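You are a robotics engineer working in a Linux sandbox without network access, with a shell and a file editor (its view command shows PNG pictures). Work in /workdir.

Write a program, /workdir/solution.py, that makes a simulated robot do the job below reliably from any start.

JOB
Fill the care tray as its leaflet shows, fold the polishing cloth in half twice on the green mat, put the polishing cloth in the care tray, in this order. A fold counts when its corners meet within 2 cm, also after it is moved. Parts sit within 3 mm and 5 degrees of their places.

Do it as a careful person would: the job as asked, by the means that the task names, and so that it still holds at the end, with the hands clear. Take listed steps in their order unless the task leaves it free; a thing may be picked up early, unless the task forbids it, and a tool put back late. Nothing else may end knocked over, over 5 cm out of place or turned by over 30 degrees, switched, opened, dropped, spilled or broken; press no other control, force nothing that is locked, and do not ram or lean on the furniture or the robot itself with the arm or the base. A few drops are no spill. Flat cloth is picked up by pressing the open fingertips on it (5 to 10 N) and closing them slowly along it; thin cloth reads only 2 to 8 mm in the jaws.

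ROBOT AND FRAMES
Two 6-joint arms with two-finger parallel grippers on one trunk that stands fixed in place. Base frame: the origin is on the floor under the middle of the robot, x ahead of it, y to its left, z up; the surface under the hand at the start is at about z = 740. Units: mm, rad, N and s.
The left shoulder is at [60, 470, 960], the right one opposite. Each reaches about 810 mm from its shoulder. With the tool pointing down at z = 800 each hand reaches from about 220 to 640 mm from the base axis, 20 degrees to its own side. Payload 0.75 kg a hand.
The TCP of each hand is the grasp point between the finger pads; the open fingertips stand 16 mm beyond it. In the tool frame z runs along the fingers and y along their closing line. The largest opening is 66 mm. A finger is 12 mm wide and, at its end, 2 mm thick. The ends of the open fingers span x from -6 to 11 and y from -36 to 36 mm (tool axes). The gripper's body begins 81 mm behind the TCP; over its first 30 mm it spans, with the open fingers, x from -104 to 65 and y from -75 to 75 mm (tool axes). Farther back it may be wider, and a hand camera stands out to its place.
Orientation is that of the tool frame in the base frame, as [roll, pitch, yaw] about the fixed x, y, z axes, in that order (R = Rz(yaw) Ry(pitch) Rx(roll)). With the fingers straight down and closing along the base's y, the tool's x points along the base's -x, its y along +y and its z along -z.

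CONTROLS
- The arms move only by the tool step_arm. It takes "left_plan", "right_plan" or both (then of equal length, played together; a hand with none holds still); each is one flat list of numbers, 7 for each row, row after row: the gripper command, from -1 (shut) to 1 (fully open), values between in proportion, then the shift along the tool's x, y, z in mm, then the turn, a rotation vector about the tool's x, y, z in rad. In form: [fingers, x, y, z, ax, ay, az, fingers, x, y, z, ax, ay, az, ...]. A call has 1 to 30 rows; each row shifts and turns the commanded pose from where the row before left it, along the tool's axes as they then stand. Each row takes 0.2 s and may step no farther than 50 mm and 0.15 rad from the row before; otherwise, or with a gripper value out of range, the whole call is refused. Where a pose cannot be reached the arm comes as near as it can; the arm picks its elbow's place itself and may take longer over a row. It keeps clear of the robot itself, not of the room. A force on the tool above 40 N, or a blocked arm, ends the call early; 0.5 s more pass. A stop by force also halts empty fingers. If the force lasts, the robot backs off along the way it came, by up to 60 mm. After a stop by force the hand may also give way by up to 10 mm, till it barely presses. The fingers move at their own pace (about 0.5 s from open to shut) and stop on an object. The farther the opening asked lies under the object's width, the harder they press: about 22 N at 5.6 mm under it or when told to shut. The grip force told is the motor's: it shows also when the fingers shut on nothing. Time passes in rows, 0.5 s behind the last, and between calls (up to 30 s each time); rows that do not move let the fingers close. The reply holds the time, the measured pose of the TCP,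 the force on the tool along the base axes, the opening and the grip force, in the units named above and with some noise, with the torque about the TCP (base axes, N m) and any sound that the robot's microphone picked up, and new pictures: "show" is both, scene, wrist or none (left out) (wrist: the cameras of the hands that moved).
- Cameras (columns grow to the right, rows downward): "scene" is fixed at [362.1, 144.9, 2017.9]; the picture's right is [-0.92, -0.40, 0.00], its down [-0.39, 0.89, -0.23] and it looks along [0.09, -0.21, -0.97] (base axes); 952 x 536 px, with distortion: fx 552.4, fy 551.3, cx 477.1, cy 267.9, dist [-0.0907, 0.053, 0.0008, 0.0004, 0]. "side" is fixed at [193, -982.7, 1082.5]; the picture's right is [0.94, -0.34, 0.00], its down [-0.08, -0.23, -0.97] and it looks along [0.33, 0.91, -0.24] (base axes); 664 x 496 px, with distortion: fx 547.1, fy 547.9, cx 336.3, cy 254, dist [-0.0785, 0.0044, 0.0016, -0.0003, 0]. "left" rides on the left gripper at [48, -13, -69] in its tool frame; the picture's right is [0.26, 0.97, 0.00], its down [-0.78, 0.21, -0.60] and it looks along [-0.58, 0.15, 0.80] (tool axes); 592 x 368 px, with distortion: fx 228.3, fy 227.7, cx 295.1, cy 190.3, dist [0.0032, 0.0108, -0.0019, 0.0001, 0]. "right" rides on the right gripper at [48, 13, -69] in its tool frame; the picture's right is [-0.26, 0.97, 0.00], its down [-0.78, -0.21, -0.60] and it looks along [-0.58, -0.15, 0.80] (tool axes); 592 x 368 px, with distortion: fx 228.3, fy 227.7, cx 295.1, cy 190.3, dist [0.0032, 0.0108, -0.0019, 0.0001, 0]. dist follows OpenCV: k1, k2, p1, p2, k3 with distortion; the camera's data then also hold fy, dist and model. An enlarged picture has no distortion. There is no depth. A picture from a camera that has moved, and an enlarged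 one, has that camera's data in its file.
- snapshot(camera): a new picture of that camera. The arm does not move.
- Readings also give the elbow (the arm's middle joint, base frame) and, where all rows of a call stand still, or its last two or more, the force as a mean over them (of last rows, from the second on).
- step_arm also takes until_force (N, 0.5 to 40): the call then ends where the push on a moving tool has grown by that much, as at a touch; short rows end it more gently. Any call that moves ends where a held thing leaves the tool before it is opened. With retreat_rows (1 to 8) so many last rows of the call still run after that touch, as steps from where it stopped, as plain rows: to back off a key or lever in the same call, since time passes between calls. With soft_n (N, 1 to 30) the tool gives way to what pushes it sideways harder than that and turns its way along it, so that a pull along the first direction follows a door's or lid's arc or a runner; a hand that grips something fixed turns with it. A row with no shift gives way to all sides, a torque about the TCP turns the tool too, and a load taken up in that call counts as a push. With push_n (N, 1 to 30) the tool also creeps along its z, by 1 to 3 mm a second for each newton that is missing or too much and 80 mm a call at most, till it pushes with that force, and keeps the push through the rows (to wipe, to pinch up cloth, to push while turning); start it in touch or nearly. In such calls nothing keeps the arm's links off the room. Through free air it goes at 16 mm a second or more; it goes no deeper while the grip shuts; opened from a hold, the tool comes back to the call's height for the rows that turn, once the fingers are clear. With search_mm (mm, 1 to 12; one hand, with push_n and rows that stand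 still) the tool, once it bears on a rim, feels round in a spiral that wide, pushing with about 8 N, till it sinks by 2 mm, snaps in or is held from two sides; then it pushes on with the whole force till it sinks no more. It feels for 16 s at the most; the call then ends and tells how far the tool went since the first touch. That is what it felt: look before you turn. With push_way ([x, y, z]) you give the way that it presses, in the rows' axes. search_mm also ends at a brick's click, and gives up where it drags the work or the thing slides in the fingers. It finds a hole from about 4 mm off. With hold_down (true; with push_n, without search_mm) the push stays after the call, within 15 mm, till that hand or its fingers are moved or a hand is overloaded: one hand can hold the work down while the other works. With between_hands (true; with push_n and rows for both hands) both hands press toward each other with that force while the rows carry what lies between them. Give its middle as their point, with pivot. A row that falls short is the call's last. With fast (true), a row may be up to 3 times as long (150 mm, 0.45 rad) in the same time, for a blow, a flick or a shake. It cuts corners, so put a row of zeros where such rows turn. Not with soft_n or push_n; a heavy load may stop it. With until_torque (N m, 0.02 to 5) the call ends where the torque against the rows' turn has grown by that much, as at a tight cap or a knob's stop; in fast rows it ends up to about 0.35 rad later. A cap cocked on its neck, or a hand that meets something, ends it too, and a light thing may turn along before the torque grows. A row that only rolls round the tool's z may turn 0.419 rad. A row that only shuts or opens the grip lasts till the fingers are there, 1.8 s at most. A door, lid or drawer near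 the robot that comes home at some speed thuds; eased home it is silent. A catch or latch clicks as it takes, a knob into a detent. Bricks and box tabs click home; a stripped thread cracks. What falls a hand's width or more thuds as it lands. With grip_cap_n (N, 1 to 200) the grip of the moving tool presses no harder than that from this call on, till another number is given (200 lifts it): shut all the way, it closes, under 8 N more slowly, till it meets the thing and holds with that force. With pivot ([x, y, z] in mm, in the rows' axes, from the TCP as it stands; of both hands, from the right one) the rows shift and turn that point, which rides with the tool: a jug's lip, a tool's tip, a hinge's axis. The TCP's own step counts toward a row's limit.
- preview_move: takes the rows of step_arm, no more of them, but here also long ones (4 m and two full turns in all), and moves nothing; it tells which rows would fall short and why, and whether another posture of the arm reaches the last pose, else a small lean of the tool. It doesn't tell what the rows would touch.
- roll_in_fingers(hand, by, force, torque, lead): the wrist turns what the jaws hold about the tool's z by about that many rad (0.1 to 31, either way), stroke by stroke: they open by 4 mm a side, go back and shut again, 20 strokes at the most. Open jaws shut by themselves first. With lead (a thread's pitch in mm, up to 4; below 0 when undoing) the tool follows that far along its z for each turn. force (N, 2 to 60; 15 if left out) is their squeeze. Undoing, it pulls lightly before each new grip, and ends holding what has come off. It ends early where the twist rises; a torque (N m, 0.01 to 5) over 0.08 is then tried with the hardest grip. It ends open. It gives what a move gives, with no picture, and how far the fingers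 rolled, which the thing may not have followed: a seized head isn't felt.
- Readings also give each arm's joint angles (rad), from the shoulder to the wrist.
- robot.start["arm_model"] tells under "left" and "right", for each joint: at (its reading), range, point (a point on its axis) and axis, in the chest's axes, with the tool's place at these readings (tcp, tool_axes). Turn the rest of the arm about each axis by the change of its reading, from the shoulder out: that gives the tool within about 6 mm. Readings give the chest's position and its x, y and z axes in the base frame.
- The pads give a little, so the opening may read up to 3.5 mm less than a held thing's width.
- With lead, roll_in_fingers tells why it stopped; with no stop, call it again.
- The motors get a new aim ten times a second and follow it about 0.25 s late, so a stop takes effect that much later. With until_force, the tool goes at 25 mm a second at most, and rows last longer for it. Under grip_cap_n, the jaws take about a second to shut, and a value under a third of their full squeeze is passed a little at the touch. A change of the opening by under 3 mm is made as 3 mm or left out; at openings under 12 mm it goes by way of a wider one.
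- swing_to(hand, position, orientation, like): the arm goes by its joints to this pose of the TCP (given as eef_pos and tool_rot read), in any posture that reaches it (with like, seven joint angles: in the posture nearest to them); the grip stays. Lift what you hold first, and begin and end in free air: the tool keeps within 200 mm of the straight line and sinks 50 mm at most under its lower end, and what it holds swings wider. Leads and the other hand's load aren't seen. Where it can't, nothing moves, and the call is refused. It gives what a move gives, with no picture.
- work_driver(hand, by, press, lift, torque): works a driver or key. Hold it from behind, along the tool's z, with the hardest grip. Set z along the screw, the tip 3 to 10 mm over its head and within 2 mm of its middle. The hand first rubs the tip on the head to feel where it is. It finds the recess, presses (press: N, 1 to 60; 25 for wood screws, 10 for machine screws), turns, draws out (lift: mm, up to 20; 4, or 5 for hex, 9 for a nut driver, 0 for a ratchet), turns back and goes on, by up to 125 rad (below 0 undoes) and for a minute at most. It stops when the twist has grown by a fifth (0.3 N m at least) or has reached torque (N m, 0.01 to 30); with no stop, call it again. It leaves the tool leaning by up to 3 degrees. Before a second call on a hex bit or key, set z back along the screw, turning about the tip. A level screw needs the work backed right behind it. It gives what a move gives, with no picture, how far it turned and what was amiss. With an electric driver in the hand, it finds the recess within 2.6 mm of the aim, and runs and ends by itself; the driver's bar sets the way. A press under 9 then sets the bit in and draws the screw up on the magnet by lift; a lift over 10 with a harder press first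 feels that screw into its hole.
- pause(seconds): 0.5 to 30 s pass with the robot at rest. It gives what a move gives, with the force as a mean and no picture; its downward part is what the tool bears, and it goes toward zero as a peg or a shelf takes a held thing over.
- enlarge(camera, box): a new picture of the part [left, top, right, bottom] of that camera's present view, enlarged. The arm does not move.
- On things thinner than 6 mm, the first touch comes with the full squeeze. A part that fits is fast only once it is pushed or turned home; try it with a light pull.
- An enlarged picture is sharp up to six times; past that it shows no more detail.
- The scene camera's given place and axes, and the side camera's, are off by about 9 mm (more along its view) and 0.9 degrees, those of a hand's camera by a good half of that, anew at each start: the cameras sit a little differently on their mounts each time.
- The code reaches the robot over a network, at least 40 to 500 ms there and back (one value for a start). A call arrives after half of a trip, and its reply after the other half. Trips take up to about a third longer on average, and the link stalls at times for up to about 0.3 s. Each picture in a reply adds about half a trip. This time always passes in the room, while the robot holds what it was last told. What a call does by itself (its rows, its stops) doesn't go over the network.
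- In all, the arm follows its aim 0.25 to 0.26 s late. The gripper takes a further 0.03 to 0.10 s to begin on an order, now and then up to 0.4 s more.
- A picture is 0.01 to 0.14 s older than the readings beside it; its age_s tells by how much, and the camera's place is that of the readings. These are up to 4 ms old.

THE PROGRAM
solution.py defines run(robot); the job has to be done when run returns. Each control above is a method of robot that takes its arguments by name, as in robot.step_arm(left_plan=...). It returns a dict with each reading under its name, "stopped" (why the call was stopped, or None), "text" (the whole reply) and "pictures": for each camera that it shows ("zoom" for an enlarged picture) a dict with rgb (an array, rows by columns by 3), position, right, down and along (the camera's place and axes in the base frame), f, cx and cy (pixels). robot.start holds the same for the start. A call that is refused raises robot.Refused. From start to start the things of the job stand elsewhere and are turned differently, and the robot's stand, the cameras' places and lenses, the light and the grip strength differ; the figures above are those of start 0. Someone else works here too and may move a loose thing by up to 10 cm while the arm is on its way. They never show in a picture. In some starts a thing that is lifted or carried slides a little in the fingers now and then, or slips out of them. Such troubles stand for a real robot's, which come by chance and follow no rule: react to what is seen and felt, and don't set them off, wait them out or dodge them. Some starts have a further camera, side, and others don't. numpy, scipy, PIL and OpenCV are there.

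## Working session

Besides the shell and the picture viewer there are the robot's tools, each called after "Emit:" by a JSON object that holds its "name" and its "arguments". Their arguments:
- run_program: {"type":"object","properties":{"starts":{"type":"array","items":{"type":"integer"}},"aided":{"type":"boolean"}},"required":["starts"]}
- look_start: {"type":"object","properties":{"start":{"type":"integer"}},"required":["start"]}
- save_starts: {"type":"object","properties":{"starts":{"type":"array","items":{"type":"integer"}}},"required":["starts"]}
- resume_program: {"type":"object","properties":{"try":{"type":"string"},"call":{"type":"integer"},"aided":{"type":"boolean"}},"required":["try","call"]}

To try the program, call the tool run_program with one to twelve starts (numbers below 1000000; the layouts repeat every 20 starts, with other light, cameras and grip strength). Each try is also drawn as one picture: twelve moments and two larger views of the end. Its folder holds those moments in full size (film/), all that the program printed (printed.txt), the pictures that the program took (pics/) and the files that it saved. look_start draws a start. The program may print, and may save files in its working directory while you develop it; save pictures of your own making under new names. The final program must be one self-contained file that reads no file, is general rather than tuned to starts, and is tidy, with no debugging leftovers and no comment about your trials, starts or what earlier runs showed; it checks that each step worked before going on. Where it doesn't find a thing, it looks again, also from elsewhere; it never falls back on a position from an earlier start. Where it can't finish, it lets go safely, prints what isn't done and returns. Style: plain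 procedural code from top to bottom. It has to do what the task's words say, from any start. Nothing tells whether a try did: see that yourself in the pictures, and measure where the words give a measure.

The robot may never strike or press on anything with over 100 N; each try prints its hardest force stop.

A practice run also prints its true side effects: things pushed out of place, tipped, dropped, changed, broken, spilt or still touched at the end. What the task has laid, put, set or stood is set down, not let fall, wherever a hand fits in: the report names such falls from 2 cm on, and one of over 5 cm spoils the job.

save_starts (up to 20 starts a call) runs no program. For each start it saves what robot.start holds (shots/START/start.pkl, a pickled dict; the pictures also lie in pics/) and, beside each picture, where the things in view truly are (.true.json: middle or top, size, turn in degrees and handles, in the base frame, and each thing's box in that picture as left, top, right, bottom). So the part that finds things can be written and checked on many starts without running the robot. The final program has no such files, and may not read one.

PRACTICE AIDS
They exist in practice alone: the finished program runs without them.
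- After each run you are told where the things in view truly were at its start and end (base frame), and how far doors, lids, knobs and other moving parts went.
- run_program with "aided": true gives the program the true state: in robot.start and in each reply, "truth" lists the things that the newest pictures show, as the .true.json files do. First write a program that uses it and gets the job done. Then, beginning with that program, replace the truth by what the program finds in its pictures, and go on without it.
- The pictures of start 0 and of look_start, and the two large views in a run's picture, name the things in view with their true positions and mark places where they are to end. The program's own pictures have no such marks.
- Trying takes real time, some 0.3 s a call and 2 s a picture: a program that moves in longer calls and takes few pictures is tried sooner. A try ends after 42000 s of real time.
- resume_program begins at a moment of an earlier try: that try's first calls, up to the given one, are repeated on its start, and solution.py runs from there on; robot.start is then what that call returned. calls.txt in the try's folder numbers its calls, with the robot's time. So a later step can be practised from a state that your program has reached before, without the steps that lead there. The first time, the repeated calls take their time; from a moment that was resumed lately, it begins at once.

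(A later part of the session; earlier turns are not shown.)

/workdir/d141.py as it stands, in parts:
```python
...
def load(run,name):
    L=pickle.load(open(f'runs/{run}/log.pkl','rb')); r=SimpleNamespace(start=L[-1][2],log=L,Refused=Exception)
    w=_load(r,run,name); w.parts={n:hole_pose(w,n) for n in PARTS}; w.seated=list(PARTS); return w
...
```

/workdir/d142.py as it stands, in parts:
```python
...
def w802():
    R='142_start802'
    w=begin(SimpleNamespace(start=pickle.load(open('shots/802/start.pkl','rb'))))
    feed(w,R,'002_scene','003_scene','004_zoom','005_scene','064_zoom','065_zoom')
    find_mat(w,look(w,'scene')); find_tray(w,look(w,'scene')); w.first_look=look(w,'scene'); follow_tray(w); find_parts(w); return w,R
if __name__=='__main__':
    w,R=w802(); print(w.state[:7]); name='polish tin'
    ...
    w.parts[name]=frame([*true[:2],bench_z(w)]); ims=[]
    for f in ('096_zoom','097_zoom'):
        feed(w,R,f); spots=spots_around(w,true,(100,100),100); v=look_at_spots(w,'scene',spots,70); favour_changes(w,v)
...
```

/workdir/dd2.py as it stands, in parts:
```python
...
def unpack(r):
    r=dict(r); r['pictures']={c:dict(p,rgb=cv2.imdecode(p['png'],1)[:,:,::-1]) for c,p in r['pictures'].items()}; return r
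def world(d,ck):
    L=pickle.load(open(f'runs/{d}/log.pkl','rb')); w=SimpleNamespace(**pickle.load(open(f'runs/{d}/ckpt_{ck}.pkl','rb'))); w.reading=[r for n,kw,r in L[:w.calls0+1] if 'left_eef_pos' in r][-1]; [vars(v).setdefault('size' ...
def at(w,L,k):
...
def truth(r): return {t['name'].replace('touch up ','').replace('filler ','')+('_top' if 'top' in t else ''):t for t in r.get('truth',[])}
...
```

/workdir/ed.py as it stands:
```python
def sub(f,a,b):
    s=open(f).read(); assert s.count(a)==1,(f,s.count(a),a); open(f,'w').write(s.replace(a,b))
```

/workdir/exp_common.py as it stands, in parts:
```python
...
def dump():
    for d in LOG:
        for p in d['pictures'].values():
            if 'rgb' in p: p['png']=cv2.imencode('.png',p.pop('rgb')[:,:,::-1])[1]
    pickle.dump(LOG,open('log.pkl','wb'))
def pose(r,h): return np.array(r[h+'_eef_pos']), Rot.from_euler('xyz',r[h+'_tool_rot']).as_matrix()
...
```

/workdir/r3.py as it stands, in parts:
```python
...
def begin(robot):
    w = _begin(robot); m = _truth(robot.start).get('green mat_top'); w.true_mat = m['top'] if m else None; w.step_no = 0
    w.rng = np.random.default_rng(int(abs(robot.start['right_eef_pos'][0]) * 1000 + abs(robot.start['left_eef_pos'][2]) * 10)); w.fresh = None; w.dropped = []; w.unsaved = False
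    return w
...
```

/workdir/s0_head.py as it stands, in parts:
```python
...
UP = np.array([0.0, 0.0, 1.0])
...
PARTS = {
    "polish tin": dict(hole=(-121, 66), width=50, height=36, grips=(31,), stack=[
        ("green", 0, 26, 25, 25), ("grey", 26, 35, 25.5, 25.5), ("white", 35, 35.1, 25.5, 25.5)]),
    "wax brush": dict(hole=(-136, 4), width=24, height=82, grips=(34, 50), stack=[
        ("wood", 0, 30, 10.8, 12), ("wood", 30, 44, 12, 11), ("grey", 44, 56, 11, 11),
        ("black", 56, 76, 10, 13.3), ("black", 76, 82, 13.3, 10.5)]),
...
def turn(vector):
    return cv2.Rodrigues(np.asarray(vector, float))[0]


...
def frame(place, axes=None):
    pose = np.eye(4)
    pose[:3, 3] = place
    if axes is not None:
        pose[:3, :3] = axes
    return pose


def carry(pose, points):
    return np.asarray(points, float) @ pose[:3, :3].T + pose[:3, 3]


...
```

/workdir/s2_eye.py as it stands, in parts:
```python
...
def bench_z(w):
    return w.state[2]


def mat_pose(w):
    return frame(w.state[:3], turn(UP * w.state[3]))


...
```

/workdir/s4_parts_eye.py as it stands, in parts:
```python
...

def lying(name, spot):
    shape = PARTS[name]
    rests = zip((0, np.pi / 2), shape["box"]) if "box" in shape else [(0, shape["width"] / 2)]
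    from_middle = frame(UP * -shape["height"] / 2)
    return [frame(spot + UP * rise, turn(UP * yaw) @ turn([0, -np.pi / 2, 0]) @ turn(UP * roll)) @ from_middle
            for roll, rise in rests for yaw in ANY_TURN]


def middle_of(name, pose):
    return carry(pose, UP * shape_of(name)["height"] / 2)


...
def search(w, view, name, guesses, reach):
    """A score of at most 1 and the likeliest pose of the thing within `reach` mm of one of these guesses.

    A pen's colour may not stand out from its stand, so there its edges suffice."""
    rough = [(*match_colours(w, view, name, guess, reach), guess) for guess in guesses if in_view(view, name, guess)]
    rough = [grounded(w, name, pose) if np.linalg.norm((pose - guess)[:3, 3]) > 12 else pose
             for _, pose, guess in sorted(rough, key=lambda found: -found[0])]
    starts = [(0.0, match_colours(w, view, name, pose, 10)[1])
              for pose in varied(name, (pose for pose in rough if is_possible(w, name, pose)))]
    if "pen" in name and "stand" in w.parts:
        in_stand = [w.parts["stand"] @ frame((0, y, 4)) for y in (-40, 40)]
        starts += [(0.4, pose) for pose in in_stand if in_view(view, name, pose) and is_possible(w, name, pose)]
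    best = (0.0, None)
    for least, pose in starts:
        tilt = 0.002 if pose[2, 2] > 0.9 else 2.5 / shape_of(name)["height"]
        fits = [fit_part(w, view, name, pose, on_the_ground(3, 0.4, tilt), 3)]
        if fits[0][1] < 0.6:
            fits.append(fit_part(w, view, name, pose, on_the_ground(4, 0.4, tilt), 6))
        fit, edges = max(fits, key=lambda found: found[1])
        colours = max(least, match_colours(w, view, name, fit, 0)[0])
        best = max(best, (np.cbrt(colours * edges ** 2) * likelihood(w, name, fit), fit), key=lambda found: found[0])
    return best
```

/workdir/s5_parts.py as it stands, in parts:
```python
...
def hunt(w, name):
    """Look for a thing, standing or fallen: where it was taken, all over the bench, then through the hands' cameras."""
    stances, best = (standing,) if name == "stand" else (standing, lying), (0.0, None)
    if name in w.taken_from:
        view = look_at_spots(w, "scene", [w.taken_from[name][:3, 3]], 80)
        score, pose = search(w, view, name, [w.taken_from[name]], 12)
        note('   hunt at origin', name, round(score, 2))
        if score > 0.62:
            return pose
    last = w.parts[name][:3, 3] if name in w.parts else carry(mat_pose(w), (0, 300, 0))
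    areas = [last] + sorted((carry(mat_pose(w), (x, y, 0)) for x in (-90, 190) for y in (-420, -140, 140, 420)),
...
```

Emit:
{"name": "run_program", "arguments": {"starts": [640,641,642,643,645,647,648,649,653,655,656,658], "aided": true}}

```text
start 640: the program ran to its end; ended at 723 s after 369 calls; force stops 0; side effects: none; picture: runs/144_start640/film.png
truly, at the start (base frame, mm): polish tin middle [408.0, 77.0, 759.0], turned 51.0 degrees; oil bottle middle [417.0, 250.0, 784.0], turned 156.0 degrees; wax brush middle [477.0, 109.0, 781.0], turned 90.0 degrees; beech touch up pen middle [550.0, 120.0, 792.0], turned -90.0 degrees; white touch up pen middle [550.0, 200.0, 792.0], turned -90.0 degrees; beech filler stick middle [453.0, 163.0, 770.0], turned -42.0 degrees; white filler stick middle [630.0, 123.0, 770.0], turned 21.0 degrees; polishing cloth middle [532.0, -113.0, 744.0], its own corners [[380.0, 14.0, 743.0], [397.0, -263.0, 743.0], [683.0, -231.0, 743.0], [668.0, 24.0, 743.0]], 94% lying open; green mat top [520.0, -115.0, 742.0], turned -90.0 degrees; care tray top [576.0, -420.0, 744.0], turned -90.0 degrees; care tray middle [520.0, -420.0, 755.0], turned -90.0 degrees; small drawer box middle [620.0, 480.0, 762.0], turned -90.0 degrees
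truly, at the end (base frame, mm): polish tin middle [399.0, -355.0, 764.0], turned 33.0 degrees; oil bottle middle [448.0, -399.0, 790.0], turned 95.0 degrees; wax brush middle [384.0, -416.0, 787.0], turned -69.0 degrees; beech touch up pen middle [451.0, -456.0, 794.0], turned -127.0 degrees; white touch up pen middle [450.0, -500.0, 794.0], turned -123.0 degrees; beech filler stick middle [396.0, -456.0, 776.0], turned -91.0 degrees; white filler stick middle [396.0, -500.0, 776.0], turned -90.0 degrees; polishing cloth middle [532.0, -113.0, 744.0], its own corners [[383.0, 23.0, 743.0], [398.0, -263.0, 743.0], [683.0, -231.0, 743.0], [668.0, 24.0, 743.0]], 94% lying open; green mat top [520.0, -115.0, 742.0], turned -90.0 degrees; care tray top [577.0, -420.0, 744.0], turned -90.0 degrees; care tray middle [521.0, -420.0, 755.0], turned -90.0 degrees; riser side middle [415.0, -730.0, 780.0], turned 90.0 degrees; riser divider middle [485.0, -730.0, 780.0], turned 90.0 degrees; riser side middle [555.0, -730.0, 780.0], turned 90.0 degrees
cpu 72.4

start 641: the program ran to its end; ended at 933 s after 416 calls; force stops 0; side effects: none; picture: runs/144_start641/film.png
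truly, at the start (base frame, mm): polish tin middle [390.0, 226.0, 758.0], turned -56.0 degrees; oil bottle middle [627.0, 172.0, 784.0], turned 140.0 degrees; wax brush middle [643.0, 236.0, 781.0], turned -105.0 degrees; beech touch up pen middle [500.0, 170.0, 792.0], turned -90.0 degrees; white touch up pen middle [500.0, 250.0, 792.0], turned -90.0 degrees; beech filler stick middle [301.0, 187.0, 770.0], turned 121.0 degrees; white filler stick middle [412.0, 150.0, 770.0], turned -106.0 degrees; polishing cloth middle [482.0, -29.0, 744.0], its own corners [[330.0, 98.0, 743.0], [348.0, -179.0, 743.0], [633.0, -147.0, 743.0], [618.0, 108.0, 743.0]], 94% lying open; green mat top [470.0, -65.0, 742.0], turned -90.0 degrees; care tray top [526.0, -370.0, 744.0], turned -90.0 degrees; care tray middle [470.0, -370.0, 755.0], turned -90.0 degrees; small drawer box middle [570.0, 530.0, 762.0], turned -90.0 degrees
truly, at the end (base frame, mm): polish tin middle [349.0, -304.0, 764.0], turned -103.0 degrees; oil bottle middle [395.0, -349.0, 790.0], turned 93.0 degrees; wax brush middle [332.0, -366.0, 787.0], turned 173.0 degrees; beech touch up pen middle [401.0, -405.0, 794.0], turned -125.0 degrees; white touch up pen middle [400.0, -450.0, 794.0], turned -119.0 degrees; beech filler stick middle [345.0, -406.0, 776.0], turned 90.0 degrees; white filler stick middle [345.0, -450.0, 776.0], turned -91.0 degrees; polishing cloth middle [482.0, -29.0, 744.0], its own corners [[331.0, 103.0, 743.0], [348.0, -180.0, 743.0], [633.0, -147.0, 743.0], [618.0, 108.0, 743.0]], 93% lying open; green mat top [470.0, -65.0, 742.0], turned -90.0 degrees; care tray top [526.0, -370.0, 744.0], turned -90.0 degrees; care tray middle [470.0, -370.0, 755.0], turned -90.0 degrees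; riser side middle [365.0, -680.0, 780.0], turned 90.0 degrees; riser divider middle [435.0, -680.0, 780.0], turned 90.0 degrees; riser side middle [505.0, -680.0, 780.0], turned 90.0 degrees; small drawer box middle [570.0, 530.0, 762.0], turned -90.0 degrees; riser back middle [665.0, -760.0, 780.0], turned -90.0 degrees
cpu 118.2

start 642: the program ran to its end; ended at 960 s after 370 calls; force stops 0; side effects: none; picture: runs/144_start642/film.png
truly, at the start (base frame, mm): polish tin middle [659.0, 257.0, 758.0], turned -84.0 degrees; oil bottle middle [431.0, 317.0, 784.0], turned -110.0 degrees; wax brush middle [576.0, 201.0, 781.0], turned 81.0 degrees; beech touch up pen middle [500.0, 220.0, 792.0], turned -90.0 degrees; white touch up pen middle [500.0, 300.0, 792.0], turned -90.0 degrees; beech filler stick middle [585.0, 294.0, 770.0], turned -67.0 degrees; white filler stick middle [360.0, 213.0, 770.0], turned 85.0 degrees; polishing cloth middle [479.0, -26.0, 745.0], its own corners [[321.0, 93.0, 743.0], [353.0, -183.0, 743.0], [636.0, -136.0, 743.0], [608.0, 118.0, 743.0]], 94% lying open; green mat top [470.0, -15.0, 742.0], turned -90.0 degrees; care tray top [526.0, -320.0, 744.0], turned -90.0 degrees; care tray middle [470.0, -320.0, 755.0], turned -90.0 degrees
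truly, at the end (base frame, mm): polish tin middle [595.0, 113.0, 761.0], turned 130.0 degrees; oil bottle middle [395.0, -300.0, 790.0], turned -138.0 degrees; wax brush middle [332.0, -317.0, 787.0], turned 46.0 degrees; beech touch up pen middle [400.0, -356.0, 794.0], turned -124.0 degrees; white touch up pen middle [399.0, -401.0, 794.0], turned -151.0 degrees; beech filler stick middle [344.0, -356.0, 776.0], turned -91.0 degrees; white filler stick middle [344.0, -400.0, 776.0], turned 88.0 degrees; polishing cloth middle [479.0, -26.0, 744.0], its own corners [[321.0, 93.0, 743.0], [353.0, -183.0, 743.0], [636.0, -136.0, 743.0], [608.0, 118.0, 743.0]], 94% lying open; green mat top [470.0, -15.0, 742.0], turned -90.0 degrees; care tray top [525.0, -320.0, 744.0], turned -90.0 degrees; care tray middle [469.0, -320.0, 755.0], turned -90.0 degrees; riser side middle [365.0, -630.0, 780.0], turned 90.0 degrees; riser divider middle [435.0, -630.0, 780.0], turned 90.0 degrees; riser side middle [505.0, -630.0, 780.0], turned 90.0 degrees; small drawer box middle [570.0, 580.0, 762.0], turned -90.0 degrees; riser back middle [665.0, -710.0, 780.0], turned -90.0 degrees
cpu 206.1

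start 643: the program ran to its end; ended at 787 s after 363 calls; force stops 0; side effects: none; picture: runs/144_start643/film.png
truly, at the start (base frame, mm): polish tin middle [368.0, 330.0, 758.0], turned -145.0 degrees; oil bottle middle [591.0, 291.0, 784.0], turned 178.0 degrees; wax brush middle [396.0, 414.0, 781.0], turned 82.0 degrees; beech touch up pen middle [500.0, 270.0, 792.0], turned -90.0 degrees; white touch up pen middle [500.0, 350.0, 792.0], turned -90.0 degrees; beech filler stick middle [426.0, 256.0, 770.0], turned -60.0 degrees; white filler stick middle [314.0, 255.0, 770.0], turned 44.0 degrees; polishing cloth middle [479.0, 44.0, 744.0], its own corners [[339.0, 185.0, 743.0], [331.0, -93.0, 743.0], [618.0, -88.0, 743.0], [627.0, 168.0, 743.0]], 94% lying open; green mat top [470.0, 35.0, 742.0], turned -90.0 degrees; care tray top [526.0, -270.0, 744.0], turned -90.0 degrees; care tray middle [470.0, -270.0, 755.0], turned -90.0 degrees
truly, at the end (base frame, mm): polish tin middle [347.0, -204.0, 764.0], turned 166.0 degrees; oil bottle middle [395.0, -250.0, 790.0], turned -92.0 degrees; wax brush middle [331.0, -267.0, 787.0], turned -35.0 degrees; beech touch up pen middle [399.0, -305.0, 794.0], turned -135.0 degrees; white touch up pen middle [398.0, -350.0, 794.0], turned -141.0 degrees; beech filler stick middle [343.0, -307.0, 776.0], turned -90.0 degrees; white filler stick middle [343.0, -351.0, 776.0], turned 89.0 degrees; polishing cloth middle [479.0, 44.0, 744.0], its own corners [[339.0, 185.0, 743.0], [331.0, -92.0, 743.0], [618.0, -88.0, 743.0], [627.0, 168.0, 743.0]], 94% lying open; green mat top [470.0, 35.0, 742.0], turned -90.0 degrees; care tray top [524.0, -271.0, 744.0], turned -90.0 degrees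; care tray middle [468.0, -271.0, 755.0], turned -90.0 degrees; riser side middle [365.0, -580.0, 780.0], turned 90.0 degrees; riser divider middle [435.0, -580.0, 780.0], turned 90.0 degrees; riser side middle [505.0, -580.0, 780.0], turned 90.0 degrees; small drawer box middle [570.0, 630.0, 762.0], turned -90.0 degrees; riser back middle [665.0, -660.0, 780.0], turned -90.0 degrees
cpu 116.3

start 645: the program ran to its end; ended at 823 s after 382 calls; force stops 0; side effects: none; picture: runs/144_start645/film.png
truly, at the start (base frame, mm): polish tin middle [612.0, 318.0, 758.0], turned -7.0 degrees; oil bottle middle [294.0, 393.0, 784.0], turned -30.0 degrees; wax brush middle [376.0, 255.0, 781.0], turned -67.0 degrees; beech touch up pen middle [450.0, 220.0, 792.0], turned -90.0 degrees; white touch up pen middle [450.0, 300.0, 792.0], turned -90.0 degrees; beech filler stick middle [528.0, 281.0, 770.0], turned -44.0 degrees; white filler stick middle [427.0, 367.0, 770.0], turned -178.0 degrees; polishing cloth middle [425.0, -5.0, 744.0], its own corners [[283.0, 133.0, 743.0], [280.0, -144.0, 743.0], [566.0, -134.0, 743.0], [571.0, 122.0, 743.0]], 93% lying open; green mat top [420.0, -15.0, 742.0], turned -90.0 degrees; care tray top [476.0, -320.0, 744.0], turned -90.0 degrees; care tray middle [420.0, -320.0, 755.0], turned -90.0 degrees
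truly, at the end (base frame, mm): polish tin middle [299.0, -254.0, 764.0], turned -73.0 degrees; oil bottle middle [347.0, -301.0, 790.0], turned -137.0 degrees; wax brush middle [283.0, -316.0, 787.0], turned -136.0 degrees; beech touch up pen middle [350.0, -356.0, 794.0], turned -124.0 degrees; white touch up pen middle [350.0, -401.0, 794.0], turned -133.0 degrees; beech filler stick middle [295.0, -357.0, 776.0], turned -90.0 degrees; white filler stick middle [296.0, -401.0, 776.0], turned 89.0 degrees; polishing cloth middle [425.0, -5.0, 744.0], its own corners [[285.0, 140.0, 743.0], [280.0, -144.0, 743.0], [566.0, -134.0, 743.0], [571.0, 122.0, 743.0]], 94% lying open; green mat top [420.0, -15.0, 742.0], turned -90.0 degrees; care tray top [477.0, -321.0, 744.0], turned -90.0 degrees; care tray middle [421.0, -321.0, 755.0], turned -90.0 degrees; riser side middle [315.0, -630.0, 780.0], turned 90.0 degrees; riser divider middle [385.0, -630.0, 780.0], turned 90.0 degrees; riser side middle [455.0, -630.0, 780.0], turned 90.0 degrees; small drawer box middle [520.0, 580.0, 762.0], turned -90.0 degrees; riser back middle [615.0, -710.0, 780.0], turned -90.0 degrees
cpu 77.3

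start 647: the program ran to its end; ended at 1259 s after 557 calls; force stops 2, the hardest at 41 N; side effects: ck tin on the floor; picture: runs/144_start647/film.png
truly, at the start (base frame, mm): polish tin middle [297.0, 352.0, 758.0], turned -122.0 degrees; oil bottle middle [494.0, 353.0, 784.0], turned -66.0 degrees; wax brush middle [674.0, 273.0, 781.0], turned -173.0 degrees; beech touch up pen middle [450.0, 270.0, 792.0], turned -90.0 degrees; white touch up pen middle [450.0, 350.0, 792.0], turned -90.0 degrees; beech filler stick middle [375.0, 408.0, 770.0], turned 78.0 degrees; white filler stick middle [296.0, 229.0, 770.0], turned 102.0 degrees; polishing cloth middle [425.0, 51.0, 744.0], its own corners [[266.0, 169.0, 743.0], [299.0, -107.0, 743.0], [582.0, -59.0, 743.0], [553.0, 196.0, 743.0]], 94% lying open; green mat top [420.0, 35.0, 742.0], turned -90.0 degrees; care tray top [476.0, -270.0, 744.0], turned -90.0 degrees; care tray middle [420.0, -270.0, 755.0], turned -90.0 degrees
truly, at the end (base frame, mm): polish tin middle [588.0, -71.0, 25.0], turned -25.0 degrees; oil bottle middle [331.0, -248.0, 790.0], turned 33.0 degrees; wax brush middle [268.0, -265.0, 787.0], turned 78.0 degrees; beech touch up pen middle [457.0, 263.0, 792.0], turned -103.0 degrees; white touch up pen middle [334.0, -350.0, 794.0], turned -146.0 degrees; beech filler stick middle [280.0, -304.0, 776.0], turned 90.0 degrees; white filler stick middle [280.0, -348.0, 776.0], turned 89.0 degrees; polishing cloth middle [425.0, 51.0, 744.0], its own corners [[268.0, 177.0, 743.0], [300.0, -107.0, 743.0], [582.0, -59.0, 743.0], [552.0, 196.0, 743.0]], 95% lying open; green mat top [420.0, 35.0, 742.0], turned -90.0 degrees; care tray top [462.0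, -271.0, 744.0], turned -91.0 degrees; care tray middle [406.0, -270.0, 755.0], turned -91.0 degrees; riser side middle [315.0, -580.0, 780.0], turned 90.0 degrees; riser divider middle [385.0, -580.0, 780.0], turned 90.0 degrees; riser side middle [455.0, -580.0, 780.0], turned 90.0 degrees; small drawer box middle [520.0, 630.0, 762.0], turned -90.0 degrees
cpu 470.9

start 648: the program ran to its end; ended at 650 s after 339 calls; force stops 0; side effects: none; picture: runs/144_start648/film.png
truly, at the start (base frame, mm): polish tin middle [384.0, 371.0, 758.0], turned 94.0 degrees; oil bottle middle [541.0, 319.0, 784.0], turned -16.0 degrees; wax brush middle [461.0, 475.0, 781.0], turned 172.0 degrees; beech touch up pen middle [500.0, 320.0, 792.0], turned -90.0 degrees; white touch up pen middle [500.0, 400.0, 792.0], turned -90.0 degrees; beech filler stick middle [667.0, 292.0, 770.0], turned 77.0 degrees; white filler stick middle [645.0, 460.0, 770.0], turned -85.0 degrees; polishing cloth middle [481.0, 89.0, 744.0], its own corners [[327.0, 214.0, 743.0], [349.0, -63.0, 743.0], [634.0, -27.0, 743.0], [615.0, 228.0, 743.0]], 94% lying open; green mat top [470.0, 85.0, 742.0], turned -90.0 degrees; care tray top [526.0, -220.0, 744.0], turned -90.0 degrees; care tray middle [470.0, -220.0, 755.0], turned -90.0 degrees
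truly, at the end (base frame, mm): polish tin middle [347.0, -155.0, 764.0], turned 32.0 degrees; oil bottle middle [395.0, -200.0, 790.0], turned -100.0 degrees; wax brush middle [332.0, -217.0, 787.0], turned 61.0 degrees; beech touch up pen middle [400.0, -255.0, 794.0], turned -162.0 degrees; white touch up pen middle [350.0, -210.0, 781.0], turned -17.0 degrees; beech filler stick middle [345.0, -256.0, 776.0], turned 91.0 degrees; white filler stick middle [344.0, -300.0, 776.0], turned -91.0 degrees; polishing cloth middle [481.0, 89.0, 744.0], its own corners [[328.0, 220.0, 743.0], [349.0, -63.0, 743.0], [634.0, -27.0, 743.0], [615.0, 228.0, 743.0]], 94% lying open; green mat top [470.0, 85.0, 742.0], turned -90.0 degrees; care tray top [526.0, -220.0, 744.0], turned -90.0 degrees; care tray middle [470.0, -220.0, 755.0], turned -90.0 degrees; riser side middle [365.0, -530.0, 780.0], turned 90.0 degrees; riser divider middle [435.0, -530.0, 780.0], turned 90.0 degrees; riser side middle [505.0, -530.0, 780.0], turned 90.0 degrees; small drawer box middle [570.0, 680.0, 762.0], turned -90.0 degrees; riser back middle [665.0, -610.0, 780.0], turned -90.0 degrees
cpu 98.6

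start 649: the program ran to its end; ended at 992 s after 426 calls; force stops 0; side effects: none; picture: runs/144_start649/film.png
truly, at the start (base frame, mm): polish tin middle [462.0, 392.0, 758.0], turned 62.0 degrees; oil bottle middle [323.0, 239.0, 784.0], turned -144.0 degrees; wax brush middle [681.0, 169.0, 781.0], turned -97.0 degrees; beech touch up pen middle [500.0, 220.0, 792.0], turned -90.0 degrees; white touch up pen middle [500.0, 300.0, 792.0], turned -90.0 degrees; beech filler stick middle [340.0, 292.0, 770.0], turned 137.0 degrees; white filler stick middle [430.0, 268.0, 770.0], turned -160.0 degrees; polishing cloth middle [475.0, -32.0, 744.0], its own corners [[315.0, 85.0, 743.0], [351.0, -191.0, 743.0], [633.0, -140.0, 743.0], [602.0, 114.0, 743.0]], 94% lying open; green mat top [470.0, -15.0, 742.0], turned -90.0 degrees; care tray top [526.0, -320.0, 744.0], turned -90.0 degrees; care tray middle [470.0, -320.0, 755.0], turned -90.0 degrees
truly, at the end (base frame, mm): polish tin middle [347.0, -255.0, 764.0], turned 4.0 degrees; oil bottle middle [394.0, -301.0, 790.0], turned -23.0 degrees; wax brush middle [332.0, -317.0, 787.0], turned -135.0 degrees; beech touch up pen middle [194.0, -12.0, 54.0], turned -51.0 degrees; white touch up pen middle [398.0, -401.0, 794.0], turned -148.0 degrees; beech filler stick middle [343.0, -357.0, 776.0], turned 90.0 degrees; white filler stick middle [344.0, -401.0, 776.0], turned -90.0 degrees; polishing cloth middle [475.0, -32.0, 744.0], its own corners [[320.0, 95.0, 743.0], [351.0, -191.0, 743.0], [633.0, -140.0, 743.0], [599.0, 115.0, 743.0]], 94% lying open; green mat top [470.0, -15.0, 742.0], turned -90.0 degrees; care tray top [524.0, -321.0, 744.0], turned -90.0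 degrees; care tray middle [468.0, -321.0, 755.0], turned -90.0 degrees; riser side middle [365.0, -630.0, 780.0], turned 90.0 degrees; riser divider middle [435.0, -630.0, 780.0], turned 90.0 degrees; riser side middle [505.0, -630.0, 780.0], turned 90.0 degrees; small drawer box middle [570.0, 580.0, 762.0], turned -90.0 degrees; riser back middle [665.0, -710.0, 780.0], turned -90.0 degrees
cpu 248.7

start 653: the program ran to its end; ended at 628 s after 308 calls; force stops 0; side effects: none; picture: runs/144_start653/film.png
truly, at the start (base frame, mm): polish tin middle [644.0, 268.0, 758.0], turned -165.0 degrees; oil bottle middle [691.0, 182.0, 784.0], turned -3.0 degrees; wax brush middle [467.0, 283.0, 781.0], turned -112.0 degrees; beech touch up pen middle [550.0, 220.0, 792.0], turned -90.0 degrees; white touch up pen middle [550.0, 300.0, 792.0], turned -90.0 degrees; beech filler stick middle [400.0, 352.0, 770.0], turned -49.0 degrees; white filler stick middle [613.0, 350.0, 770.0], turned -53.0 degrees; polishing cloth middle [528.0, -30.0, 744.0], its own corners [[375.0, 96.0, 743.0], [394.0, -181.0, 743.0], [679.0, -148.0, 743.0], [664.0, 108.0, 743.0]], 94% lying open; green mat top [520.0, -15.0, 742.0], turned -90.0 degrees; care tray top [576.0, -320.0, 744.0], turned -90.0 degrees; care tray middle [520.0, -320.0, 755.0], turned -90.0 degrees
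truly, at the end (base frame, mm): polish tin middle [398.0, -255.0, 764.0], turned -144.0 degrees; oil bottle middle [446.0, -300.0, 790.0], turned -52.0 degrees; wax brush middle [382.0, -315.0, 787.0], turned -84.0 degrees; beech touch up pen middle [451.0, -356.0, 794.0], turned -126.0 degrees; white touch up pen middle [449.0, -401.0, 794.0], turned -14.0 degrees; beech filler stick middle [396.0, -357.0, 776.0], turned -90.0 degrees; white filler stick middle [395.0, -400.0, 776.0], turned -90.0 degrees; polishing cloth middle [528.0, -30.0, 744.0], its own corners [[377.0, 99.0, 743.0], [395.0, -181.0, 743.0], [679.0, -148.0, 743.0], [664.0, 108.0, 743.0]], 94% lying open; green mat top [520.0, -15.0, 742.0], turned -90.0 degrees; care tray top [576.0, -320.0, 744.0], turned -90.0 degrees; care tray middle [520.0, -320.0, 755.0], turned -90.0 degrees; riser side middle [415.0, -630.0, 780.0], turned 90.0 degrees; riser divider middle [485.0, -630.0, 780.0], turned 90.0 degrees; riser side middle [555.0, -630.0, 780.0], turned 90.0 degrees; small drawer box middle [620.0, 580.0, 762.0], turned -90.0 degrees
cpu 50.1

start 655: the program ran to its end; ended at 811 s after 404 calls; force stops 0; side effects: none; picture: runs/144_start655/film.png
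truly, at the start (base frame, mm): polish tin middle [390.0, 294.0, 758.0], turned 108.0 degrees; oil bottle middle [647.0, 421.0, 784.0], turned -108.0 degrees; wax brush middle [400.0, 411.0, 781.0], turned 1.0 degrees; beech touch up pen middle [550.0, 270.0, 792.0], turned -90.0 degrees; white touch up pen middle [550.0, 350.0, 792.0], turned -90.0 degrees; beech filler stick middle [559.0, 443.0, 770.0], turned -35.0 degrees; white filler stick middle [465.0, 431.0, 770.0], turned -3.0 degrees; polishing cloth middle [518.0, 74.0, 744.0], its own corners [[364.0, 198.0, 743.0], [387.0, -79.0, 743.0], [671.0, -41.0, 743.0], [651.0, 214.0, 743.0]], 94% lying open; green mat top [520.0, 35.0, 742.0], turned -90.0 degrees; care tray top [576.0, -270.0, 744.0], turned -90.0 degrees; care tray middle [520.0, -270.0, 755.0], turned -90.0 degrees
truly, at the end (base frame, mm): polish tin middle [399.0, -205.0, 764.0], turned 68.0 degrees; oil bottle middle [447.0, -249.0, 790.0], turned 168.0 degrees; wax brush middle [382.0, -266.0, 787.0], turned -178.0 degrees; beech touch up pen middle [451.0, -305.0, 794.0], turned -84.0 degrees; white touch up pen middle [450.0, -351.0, 794.0], turned -144.0 degrees; beech filler stick middle [396.0, -305.0, 776.0], turned -90.0 degrees; white filler stick middle [395.0, -350.0, 776.0], turned -91.0 degrees; polishing cloth middle [519.0, 74.0, 744.0], its own corners [[365.0, 203.0, 743.0], [390.0, -80.0, 743.0], [671.0, -41.0, 743.0], [651.0, 214.0, 743.0]], 94% lying open; green mat top [520.0, 35.0, 742.0], turned -90.0 degrees; care tray top [576.0, -270.0, 744.0], turned -90.0 degrees; care tray middle [520.0, -270.0, 755.0], turned -90.0 degrees; riser side middle [415.0, -580.0, 780.0], turned 90.0 degrees; riser divider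 middle [485.0, -580.0, 780.0], turned 90.0 degrees; riser side middle [555.0, -580.0, 780.0], turned 90.0 degrees; small drawer box middle [620.0, 630.0, 762.0], turned -90.0 degrees
cpu 80.5

start 656: the program ran to its end; ended at 618 s after 311 calls; force stops 0; side effects: none; picture: runs/144_start656/film.png
truly, at the start (base frame, mm): polish tin middle [367.0, 372.0, 758.0], turned 59.0 degrees; oil bottle middle [636.0, 325.0, 784.0], turned 17.0 degrees; wax brush middle [593.0, 218.0, 781.0], turned -108.0 degrees; beech touch up pen middle [500.0, 220.0, 792.0], turned -90.0 degrees; white touch up pen middle [500.0, 300.0, 792.0], turned -90.0 degrees; beech filler stick middle [320.0, 290.0, 770.0], turned 153.0 degrees; white filler stick middle [435.0, 239.0, 770.0], turned 122.0 degrees; polishing cloth middle [474.0, -17.0, 744.0], its own corners [[310.0, 94.0, 743.0], [356.0, -180.0, 743.0], [636.0, -119.0, 743.0], [595.0, 133.0, 743.0]], 94% lying open; green mat top [470.0, -15.0, 742.0], turned -90.0 degrees; care tray top [526.0, -320.0, 744.0], turned -90.0 degrees; care tray middle [470.0, -320.0, 755.0], turned -90.0 degrees; small drawer box middle [570.0, 580.0, 762.0], turned -90.0 degrees
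truly, at the end (base frame, mm): polish tin middle [349.0, -253.0, 764.0], turned 27.0 degrees; oil bottle middle [397.0, -299.0, 790.0], turned -53.0 degrees; wax brush middle [332.0, -317.0, 787.0], turned 9.0 degrees; beech touch up pen middle [399.0, -355.0, 794.0], turned -129.0 degrees; white touch up pen middle [400.0, -401.0, 794.0], turned -147.0 degrees; beech filler stick middle [344.0, -357.0, 776.0], turned 90.0 degrees; white filler stick middle [345.0, -400.0, 776.0], turned 89.0 degrees; polishing cloth middle [474.0, -17.0, 744.0], its own corners [[310.0, 96.0, 743.0], [356.0, -180.0, 743.0], [636.0, -119.0, 743.0], [591.0, 135.0, 743.0]], 94% lying open; green mat top [470.0, -15.0, 742.0], turned -90.0 degrees; care tray top [526.0, -320.0, 744.0], turned -90.0 degrees; care tray middle [470.0, -320.0, 755.0], turned -90.0 degrees; riser side middle [365.0, -630.0, 780.0], turned 90.0 degrees; riser divider middle [435.0, -630.0, 780.0], turned 90.0 degrees; riser side middle [505.0, -630.0, 780.0], turned 90.0 degrees; small drawer box middle [570.0, 580.0, 762.0], turned -90.0 degrees; riser back middle [665.0, -710.0, 780.0], turned -90.0 degrees
cpu 55.5

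start 658: the program ran to its end; ended at 750 s after 369 calls; force stops 0; side effects: none; picture: runs/144_start658/film.png
truly, at the start (base frame, mm): polish tin middle [388.0, 251.0, 758.0], turned -76.0 degrees; oil bottle middle [571.0, 280.0, 784.0], turned 42.0 degrees; wax brush middle [352.0, 336.0, 781.0], turned -122.0 degrees; beech touch up pen middle [500.0, 220.0, 792.0], turned -90.0 degrees; white touch up pen middle [500.0, 300.0, 792.0], turned -90.0 degrees; beech filler stick middle [466.0, 256.0, 770.0], turned 161.0 degrees; white filler stick middle [566.0, 382.0, 770.0], turned -94.0 degrees; polishing cloth middle [467.0, 8.0, 744.0], its own corners [[305.0, 122.0, 743.0], [346.0, -153.0, 743.0], [627.0, -97.0, 743.0], [591.0, 156.0, 743.0]], 94% lying open; green mat top [470.0, -15.0, 742.0], turned -90.0 degrees; care tray top [526.0, -320.0, 744.0], turned -90.0 degrees; care tray middle [470.0, -320.0, 755.0], turned -90.0 degrees; small drawer box middle [570.0, 580.0, 762.0], turned -90.0 degrees
truly, at the end (base frame, mm): polish tin middle [347.0, -255.0, 764.0], turned -100.0 degrees; oil bottle middle [397.0, -300.0, 790.0], turned 57.0 degrees; wax brush middle [331.0, -317.0, 787.0], turned 136.0 degrees; beech touch up pen middle [399.0, -356.0, 794.0], turned 119.0 degrees; white touch up pen middle [399.0, -401.0, 794.0], turned -158.0 degrees; beech filler stick middle [344.0, -357.0, 776.0], turned 91.0 degrees; white filler stick middle [344.0, -401.0, 776.0], turned -90.0 degrees; polishing cloth middle [467.0, 6.0, 744.0], its own corners [[305.0, 126.0, 743.0], [349.0, -155.0, 743.0], [627.0, -97.0, 743.0], [591.0, 156.0, 743.0]], 95% lying open; green mat top [470.0, -15.0, 742.0], turned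 -90.0 degrees; care tray top [526.0, -320.0, 744.0], turned -90.0 degrees; care tray middle [470.0, -320.0, 755.0], turned -90.0 degrees; riser side middle [365.0, -630.0, 780.0], turned 90.0 degrees; riser divider middle [435.0, -630.0, 780.0], turned 90.0 degrees; riser side middle [505.0, -630.0, 780.0], turned 90.0 degrees; small drawer box middle [570.0, 580.0, 762.0], turned -90.0 degrees; riser back middle [665.0, -710.0, 780.0], turned -90.0 degrees
cpu 82.9
```

```bash
cd /workdir; cat > hh.sh <<'E'
#!/bin/bash
cd /workdir; for d in runs/$1_*; do echo "== ${d##*start}"; grep -E "DROP|HUNT|SETBACK|GIVEUP|DONE" $d/notes.txt | grep -v "slipped out" | sed -E 's/ row ([0-9]+) .*/ r\1/; s/HUNT [a-z]+ [a-z]+ off/H/; s/ in tray frame//; s/SETBACK the [a-z]+ [a-z]+ /!/; s/\.0 / /g; s/\. / /g; s/\.\]/]/; s/polish |oil |wax //; s/is not where it was/nw/' | tr -s ' ' | tr '\n' ' ' | sed -E 's/DROP/\n D/g; s/(DONE [a-z]+ ([a-z]+ )?)+/ok /g' | cut -c1-420; echo; done
E
chmod +x hh.sh; ./hh.sh 144
```

```text
== 640

 D tin right r5 H 1 tilt 0 1 [-99 347 21] 
 D tin right r5 H 1.4 tilt 0 1 [-104 284 21] ok !nw 124 H 3.5 tilt 89 88 [-95 362 14] 
 D brush right r8 H 2.4 tilt 89 88 [-85 266 15] ok 
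 D bottle left r5 H 0.2 tilt 1 0 [-94 665 44] 
 D bottle right r11 H 0.9 tilt 0 0 [-82 214 47] ok 
 D white pen right r6 H 0.8 tilt 1 0 [-159 418 50] ok 

== 641

 D tin left r4 H 0.3 tilt 0 0 [-57 521 30] H 1.3 tilt 1 0 [-54 602 18] !nw 93 H 1.4 tilt 0 0 [-126 646 18] 
 D tin right r5 H 1 tilt 0 1 [-98 312 21] ok 
 D bottle left r7 H 0.8 tilt 91 90 [-42 433 19] H 0.5 tilt 91 90 [-36 390 19] ok 
 D beech pen right r4 H 1.8 tilt 1 0 [-151 373 50] ok 
 D beech stick right r10 H 1.5 tilt 90 90 [-112 142 14] !had to be turned round 344 
 D beech stick left r10 H 5.2 tilt 91 89 [-106 347 15] ok 

== 642

 D tin left r9 H 36.6 tilt 87 179 [125 434 21] !nw 94 H 124.4 tilt 93 179 [125 434 21] !nw 127 H 14.2 tilt 90 179 [125 434 21] !nw 160 !nw 167 GIVEUP tin [125 434 21] 179 ok 
 D bottle left r9 H 2.8 tilt 89 88 [-101 418 19] 
 D bottle right r5 H 5 tilt 1 1 [-99 297 47] ok 

== 643

 D tin right r7 H 0.7 tilt 0 0 [-107 192 22] ok 
 D brush left r11 H 2.4 tilt 90 88 [-40 454 15] ok 
 D bottle right r7 H 9.4 tilt 90 73 [-74 140 29] ok 
 D white stick left r4 H 1.1 tilt 91 90 [-174 527 8] !had to be turned round 335 ok 

== 645

 D tin left r8 H 2.5 tilt 91 90 [ 78 644 12] H 1.6 tilt 0 0 [123 568 18] 
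 D tin right r5 H 2.2 tilt 1 1 [-112 294 21] 
 D tin right r4 H 2.3 tilt 2 1 [-122 284 21] ok 
 D brush left r7 H 4 tilt 89 88 [-72 418 14] ok 
 D bottle left r9 H 1.4 tilt 0 0 [-119 530 44] ok 
 D white pen left r11 H 3.4 tilt 88 90 [-105 382 11] 
 D white pen right r7 H 3.7 tilt 1 0 [-154 313 50] ok 
 D beech stick left r4 H 2.4 tilt 91 90 [ 71 638 12] !had to be turned round 313 
 D beech stick right r10 H 2 tilt 89 91 [-110 324 15] ok 

== 647
!nw 59 H 0.5 tilt 0 0 [-118 561 18] 
 D tin left r7 H 383.4 tilt 88 0 [-108 499 30] H 65.4 tilt 88 0 [-108 494 78] !nw 118 H 354.7 tilt 91 0 [-108 494 78] !nw 150 H 363.1 tilt 87 0 [-108 494 78] !nw 183 H 324.7 tilt 92 0 [-108 494 78] !nw 216 GIVEUP tin [-108 494 78] 0 ok 
 D bottle left r10 H 94.4 tilt 90 13 [ 31 547 52] H 2.2 tilt 90 89 [-15 472 18] ok H 439.1 tilt 89 13 [ 31 546 52] SETBACK stopped in r7 H 616.4 tilt 89 13 [ 30 546 52] !seems to be out of reach 356 !did not get the beech pen 365 H 546.2 tilt 90 13 [ 33 547 52] !seems to be out of reach 384 !did not get the beech pen 393 GIVEUP beech pen [ 33 547 52] 13 ok !seems to be out of reach 461 !seems to be out of reach 464 H
 D white stick right r7 H 1.4 tilt 91 90 [-80 190 16] ok 

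== 648

 D tin left r10 H 1.1 tilt 0 0 [-85 383 21] ok 
 D bottle left r4 H 1.2 tilt 1 0 [ 75 537 44] 
 D bottle right r4 H 0.8 tilt 2 1 [-91 219 47] ok 
 D white pen right r11 !did not get the white pen 241 H 11.8 tilt 90 105 [-118 11 42] !seems to be out of reach 248 !seems to be out of reach 251 H 28.3 tilt 0 105 [-118 11 42] !nw 281 GIVEUP white pen [-118 11 42] 105 ok 

== 649

 D tin right r7 H 1.4 tilt 0 1 [-102 209 21] ok 
 D bottle left r7 H 2.3 tilt 0 0 [-127 454 46] 
 D bottle right r10 H 1 tilt 90 90 [-37 280 19] ok 
 D beech pen left r8 H 1.9 tilt 89 90 [-63 397 11] 
 D beech pen right r4 H 823.2 tilt 0 89 [-275 308 -686] !nw 272 H 771.3 tilt 90 89 [-275 308 -686] !seems to be out of reach 301 H 807.3 tilt 0 89 [-275 308 -686] !nw 331 !nw 337 GIVEUP beech pen [-275 308 -686] 89 ok 

== 653
ok 
 D brush left r8 H 2.6 tilt 91 88 [-89 377 14] ok 
 D bottle right r7 H 1.5 tilt 0 0 [-92 240 47] ok 
 D white pen right r11 H 1.6 tilt 90 91 [-77 146 11] ok 

== 655

 D tin right r4 H 1.3 tilt 0 0 [-102 275 21] 
 D tin right r6 H 1.2 tilt 0 1 [-101 239 21] ok 
 D brush left r5 H 1.8 tilt 89 87 [-99 521 13] ok 
 D bottle right r5 H 1.9 tilt 0 1 [-102 227 47] ok 
 D beech pen left r6 H 1.8 tilt 90 91 [-40 446 11] 
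 D beech pen right r6 H 2.5 tilt 0 0 [-153 259 50] ok H 3.1 tilt 90 90 [ 63 751 8] 
 D beech stick left r8 H 11.8 tilt 89 67 [-14 617 20] !had to be turned round 322 ok 
 D white stick right r8 H 1.6 tilt 91 90 [-66 141 10] ok 

== 656

 D tin left r9 H 0.6 tilt 0 0 [-104 574 18] 
 D tin right r7 H 1.9 tilt 0 1 [-107 203 21] ok 
 D brush left r8 H 2.1 tilt 90 88 [-37 367 15] ok 
 D bottle right r6 H 1.8 tilt 0 1 [-93 257 47] ok 

== 658

 D tin right r4 H 1.2 tilt 0 1 [-104 311 21] 
 D tin right r8 H 0.6 tilt 0 1 [-113 211 22] H 0.5 tilt 0 0 [-122 218 21] ok 
 D brush left r10 H 2 tilt 90 89 [-131 402 15] ok 
 D bottle right r4 H 0.9 tilt 1 0 [-102 312 47] ok 
 D beech pen right r9 !nw 231 !nw 238 H 416 tilt 0 89 [-142 170 11] !nw 247 H 0.7 tilt 90 89 [-142 170 11] ok 
```

```bash
cd /workdir && python3 - <<'E'
from ed import sub
sub('s4_parts_eye.py','''def lying(name, spot):''','''def upturned(name, spot):
    """Only a squat part can come to rest on its top."""
    shape = PARTS[name]
    return [frame(spot + UP * shape["height"], turn([np.pi, 0, 0]))] if shape["width"] > shape["height"] else []


def lying(name, spot):''')
sub('s4_parts_eye.py','tilt = 0.002 if pose[2, 2] > 0.9 else','tilt = 0.002 if abs(pose[2, 2]) > 0.9 else')
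sub('s5_parts.py','else (standing, lying), (0.0, None)','else (standing, lying, upturned), (0.0, None)')
E
cat > d144.py <<'E'
# replay the scene-camera part of recorded hunts
import dd2,gzip,os,re,copy,time
from dd2 import *
from multiprocessing import Pool
dd2.note=lambda *a:None
def cases():
    out=[]
    for d in sorted(glob.glob('runs/144_*')):
        L=pickle.load(open(d+'/log.pkl','rb'))
        for f in sorted(glob.glob(d+'/ckpt_hunt*.pkl')):
            n,name=re.search(r'hunt(\d+)_(.*)\.pkl',f).groups(); n=int(n); name=name.replace('-',' ')
            w=SimpleNamespace(**pickle.load(gzip.open(f))); P=[]
            for nm,kw,r in L[n:]:
                if nm!='enlarge' or kw['camera']!='scene': break
                P.append((kw['box'],r))
            w.reading={k:v for k,v in [r for _,_,r in L[:n] if 'left_eef_pos' in r][-1].items() if k!='pictures'}
            T=[truth(r)[name] for _,_,r in L[n-2:n+len(P)] if name in truth(r)]
            if T: out.append((f'{d[-3:]}_{n}',name,w,P,carry(mat_pose(w),np.array(T[-1]['centre'])-w.true_mat+[0,0,2]),T[-1]['tilt']))
    import d142; w,R=d142.w802(); name='polish tin'; true=carry(mat_pose(w),np.array([355,-185,767.])-[470,-15,740]); w.parts[name]=frame([350,-200,bench_z(w)]); w.robot=None; w.reading={}
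    P=[]
    for f in ('096_zoom','097_zoom','099_zoom','100_zoom'):
        r=d142.pic(R,f); p=r['pictures']['zoom']; p['png']=cv2.imencode('.png',p.pop('rgb')[:,:,::-1])[1]; P.append((None,r))
    out.append(('802_0',name,w,P,true,85)); return out
if not os.path.exists('v/hunts'):
    os.makedirs('v/hunts')
    for c in cases(): pickle.dump(c,gzip.open(f'v/hunts/{c[0]}.pkl','wb',1))
class End(Exception): pass
def job(f):
    tag,name,w,P,true,tilt=pickle.load(gzip.open(f)); R=[]; P=list(P)
    def nxt(**kw):
        if not P or P[0][0] is not None and np.abs(np.subtract(P[0][0],kw['box'])).max()>1: raise End
        return unpack(P.pop(0)[1])
    def stop(*a,**k): raise End
    w.robot=SimpleNamespace(enlarge=nxt,log=[]); dd2.travel=stop
    def s(*a): r=search(*a); R.append(r); return r
    dd2.search=s
    try: hunt(w,name); done=True
    except End: done=False
    sc,p=max(R,key=lambda r:r[0])
    off=np.linalg.norm(middle_of(name,p)-true) if p is not None else 999; t=np.degrees(np.arccos(np.clip(p[2,2],-1,1))) if p is not None else -1
    return f"{tag} {name[:1]}{name.split()[1][:3]} t{tilt}/{t:.0f} {sc:.2f} {off:.0f}{'' if off<12 else ' BAD'}"
if __name__=='__main__':
    F=[f for f in sorted(glob.glob('v/hunts/*.pkl')) if len(sys.argv)<2 or any(a in f for a in sys.argv[1:])]
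    with Pool(2) as p: print('; '.join(p.map(job,F,chunksize=1)))
E
time python3 d144.py
```

```text
640_154 wbru t88/89 0.81 2; 640_197 obot t0/1 0.90 0; 640_221 obot t0/0 0.73 1; 640_294 wpen t0/1 0.84 1; 640_75 ptin t1/0 0.83 1; 640_88 ptin t1/0 0.76 1; 641_122 ptin t1/0 0.73 1; 641_187 obot t90/91 0.67 1; 641_256 bpen t0/1 0.81 2; 641_328 bsti t90/90 0.87 2; 641_359 bsti t89/91 0.63 5; 641_65 wsti t0/90 0.38 291 BAD; 642_211 obot t88/89 0.70 3; 642_237 obot t1/1 0.62 5; 642_66 ptin t179/180 0.60 15 BAD; 643_107 wbru t88/90 0.85 2; 643_163 obot t73/90 0.59 9; 643_321 wsti t90/91 0.73 1; 643_77 ptin t0/0 0.75 1; 645_103 ptin t1/2 0.64 2; 645_133 wbru t88/89 0.80 4; 645_175 obot t0/0 0.77 1; 645_246 wpen t90/88 0.75 3; 645_271 wpen t0/1 0.82 4; 645_300 bsti t90/91 0.66 2; 645_328 bsti t91/89 0.72 2; 645_65 bsti t90/91 0.67 2; 645_91 ptin t1/1 0.71 2; 647_261 bpen t13/90 0.56 94 BAD; 647_503 wsti t90/91 0.76 1; 647_75 wsti t0/88 0.45 383 BAD; 648_136 obot t0/1 0.84 1; 648_160 obot t1/2 0.72 1; 648_245 wpen t105/90 0.71 12; 648_65 ptin t0/0 0.68 1; 649_142 obot t0/0 0.83 2; 649_155 obot t90/89 0.54 1; 649_220 bpen t90/89 0.72 2; 649_244 bpen t89/0 0.55 823 BAD; 649_78 ptin t1/0 0.84 1; 653_150 obot t0/0 0.65 1; 653_223 wpen t91/90 0.69 2; 653_95 wbru t88/91 0.83 3; 655_121 wbru t87/89 0.82 2; 655_178 obot t1/0 0.65 2; 655_208 bpen t91/90 0.78 2; 655_233 bpen t0/0 0.94 3; 655_306 bsti t67/89 0.67 12; 655_378 wsti t90/91 0.78 2; 655_78 ptin t0/0 0.79 1; 655_90 ptin t1/0 0.79 1; 656_121 wbru t88/90 0.79 2; 656_178 obot t1/0 0.69 2; 656_65 ptin t0/0 0.72 1; 656_91 ptin t1/0 0.77 2; 658_132 wbru t89/90 0.84 2; 658_187 obot t0/1 0.67 1; 658_242 bpen t89/0 0.64 416 BAD; 658_78 ptin t1/0 0.73 1; 658_90 ptin t1/0 0.69 1; 802_0 ptin t85/85 0.63 2
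real	4m24.441s
user	7m5.641s
sys	0m4.559s
```

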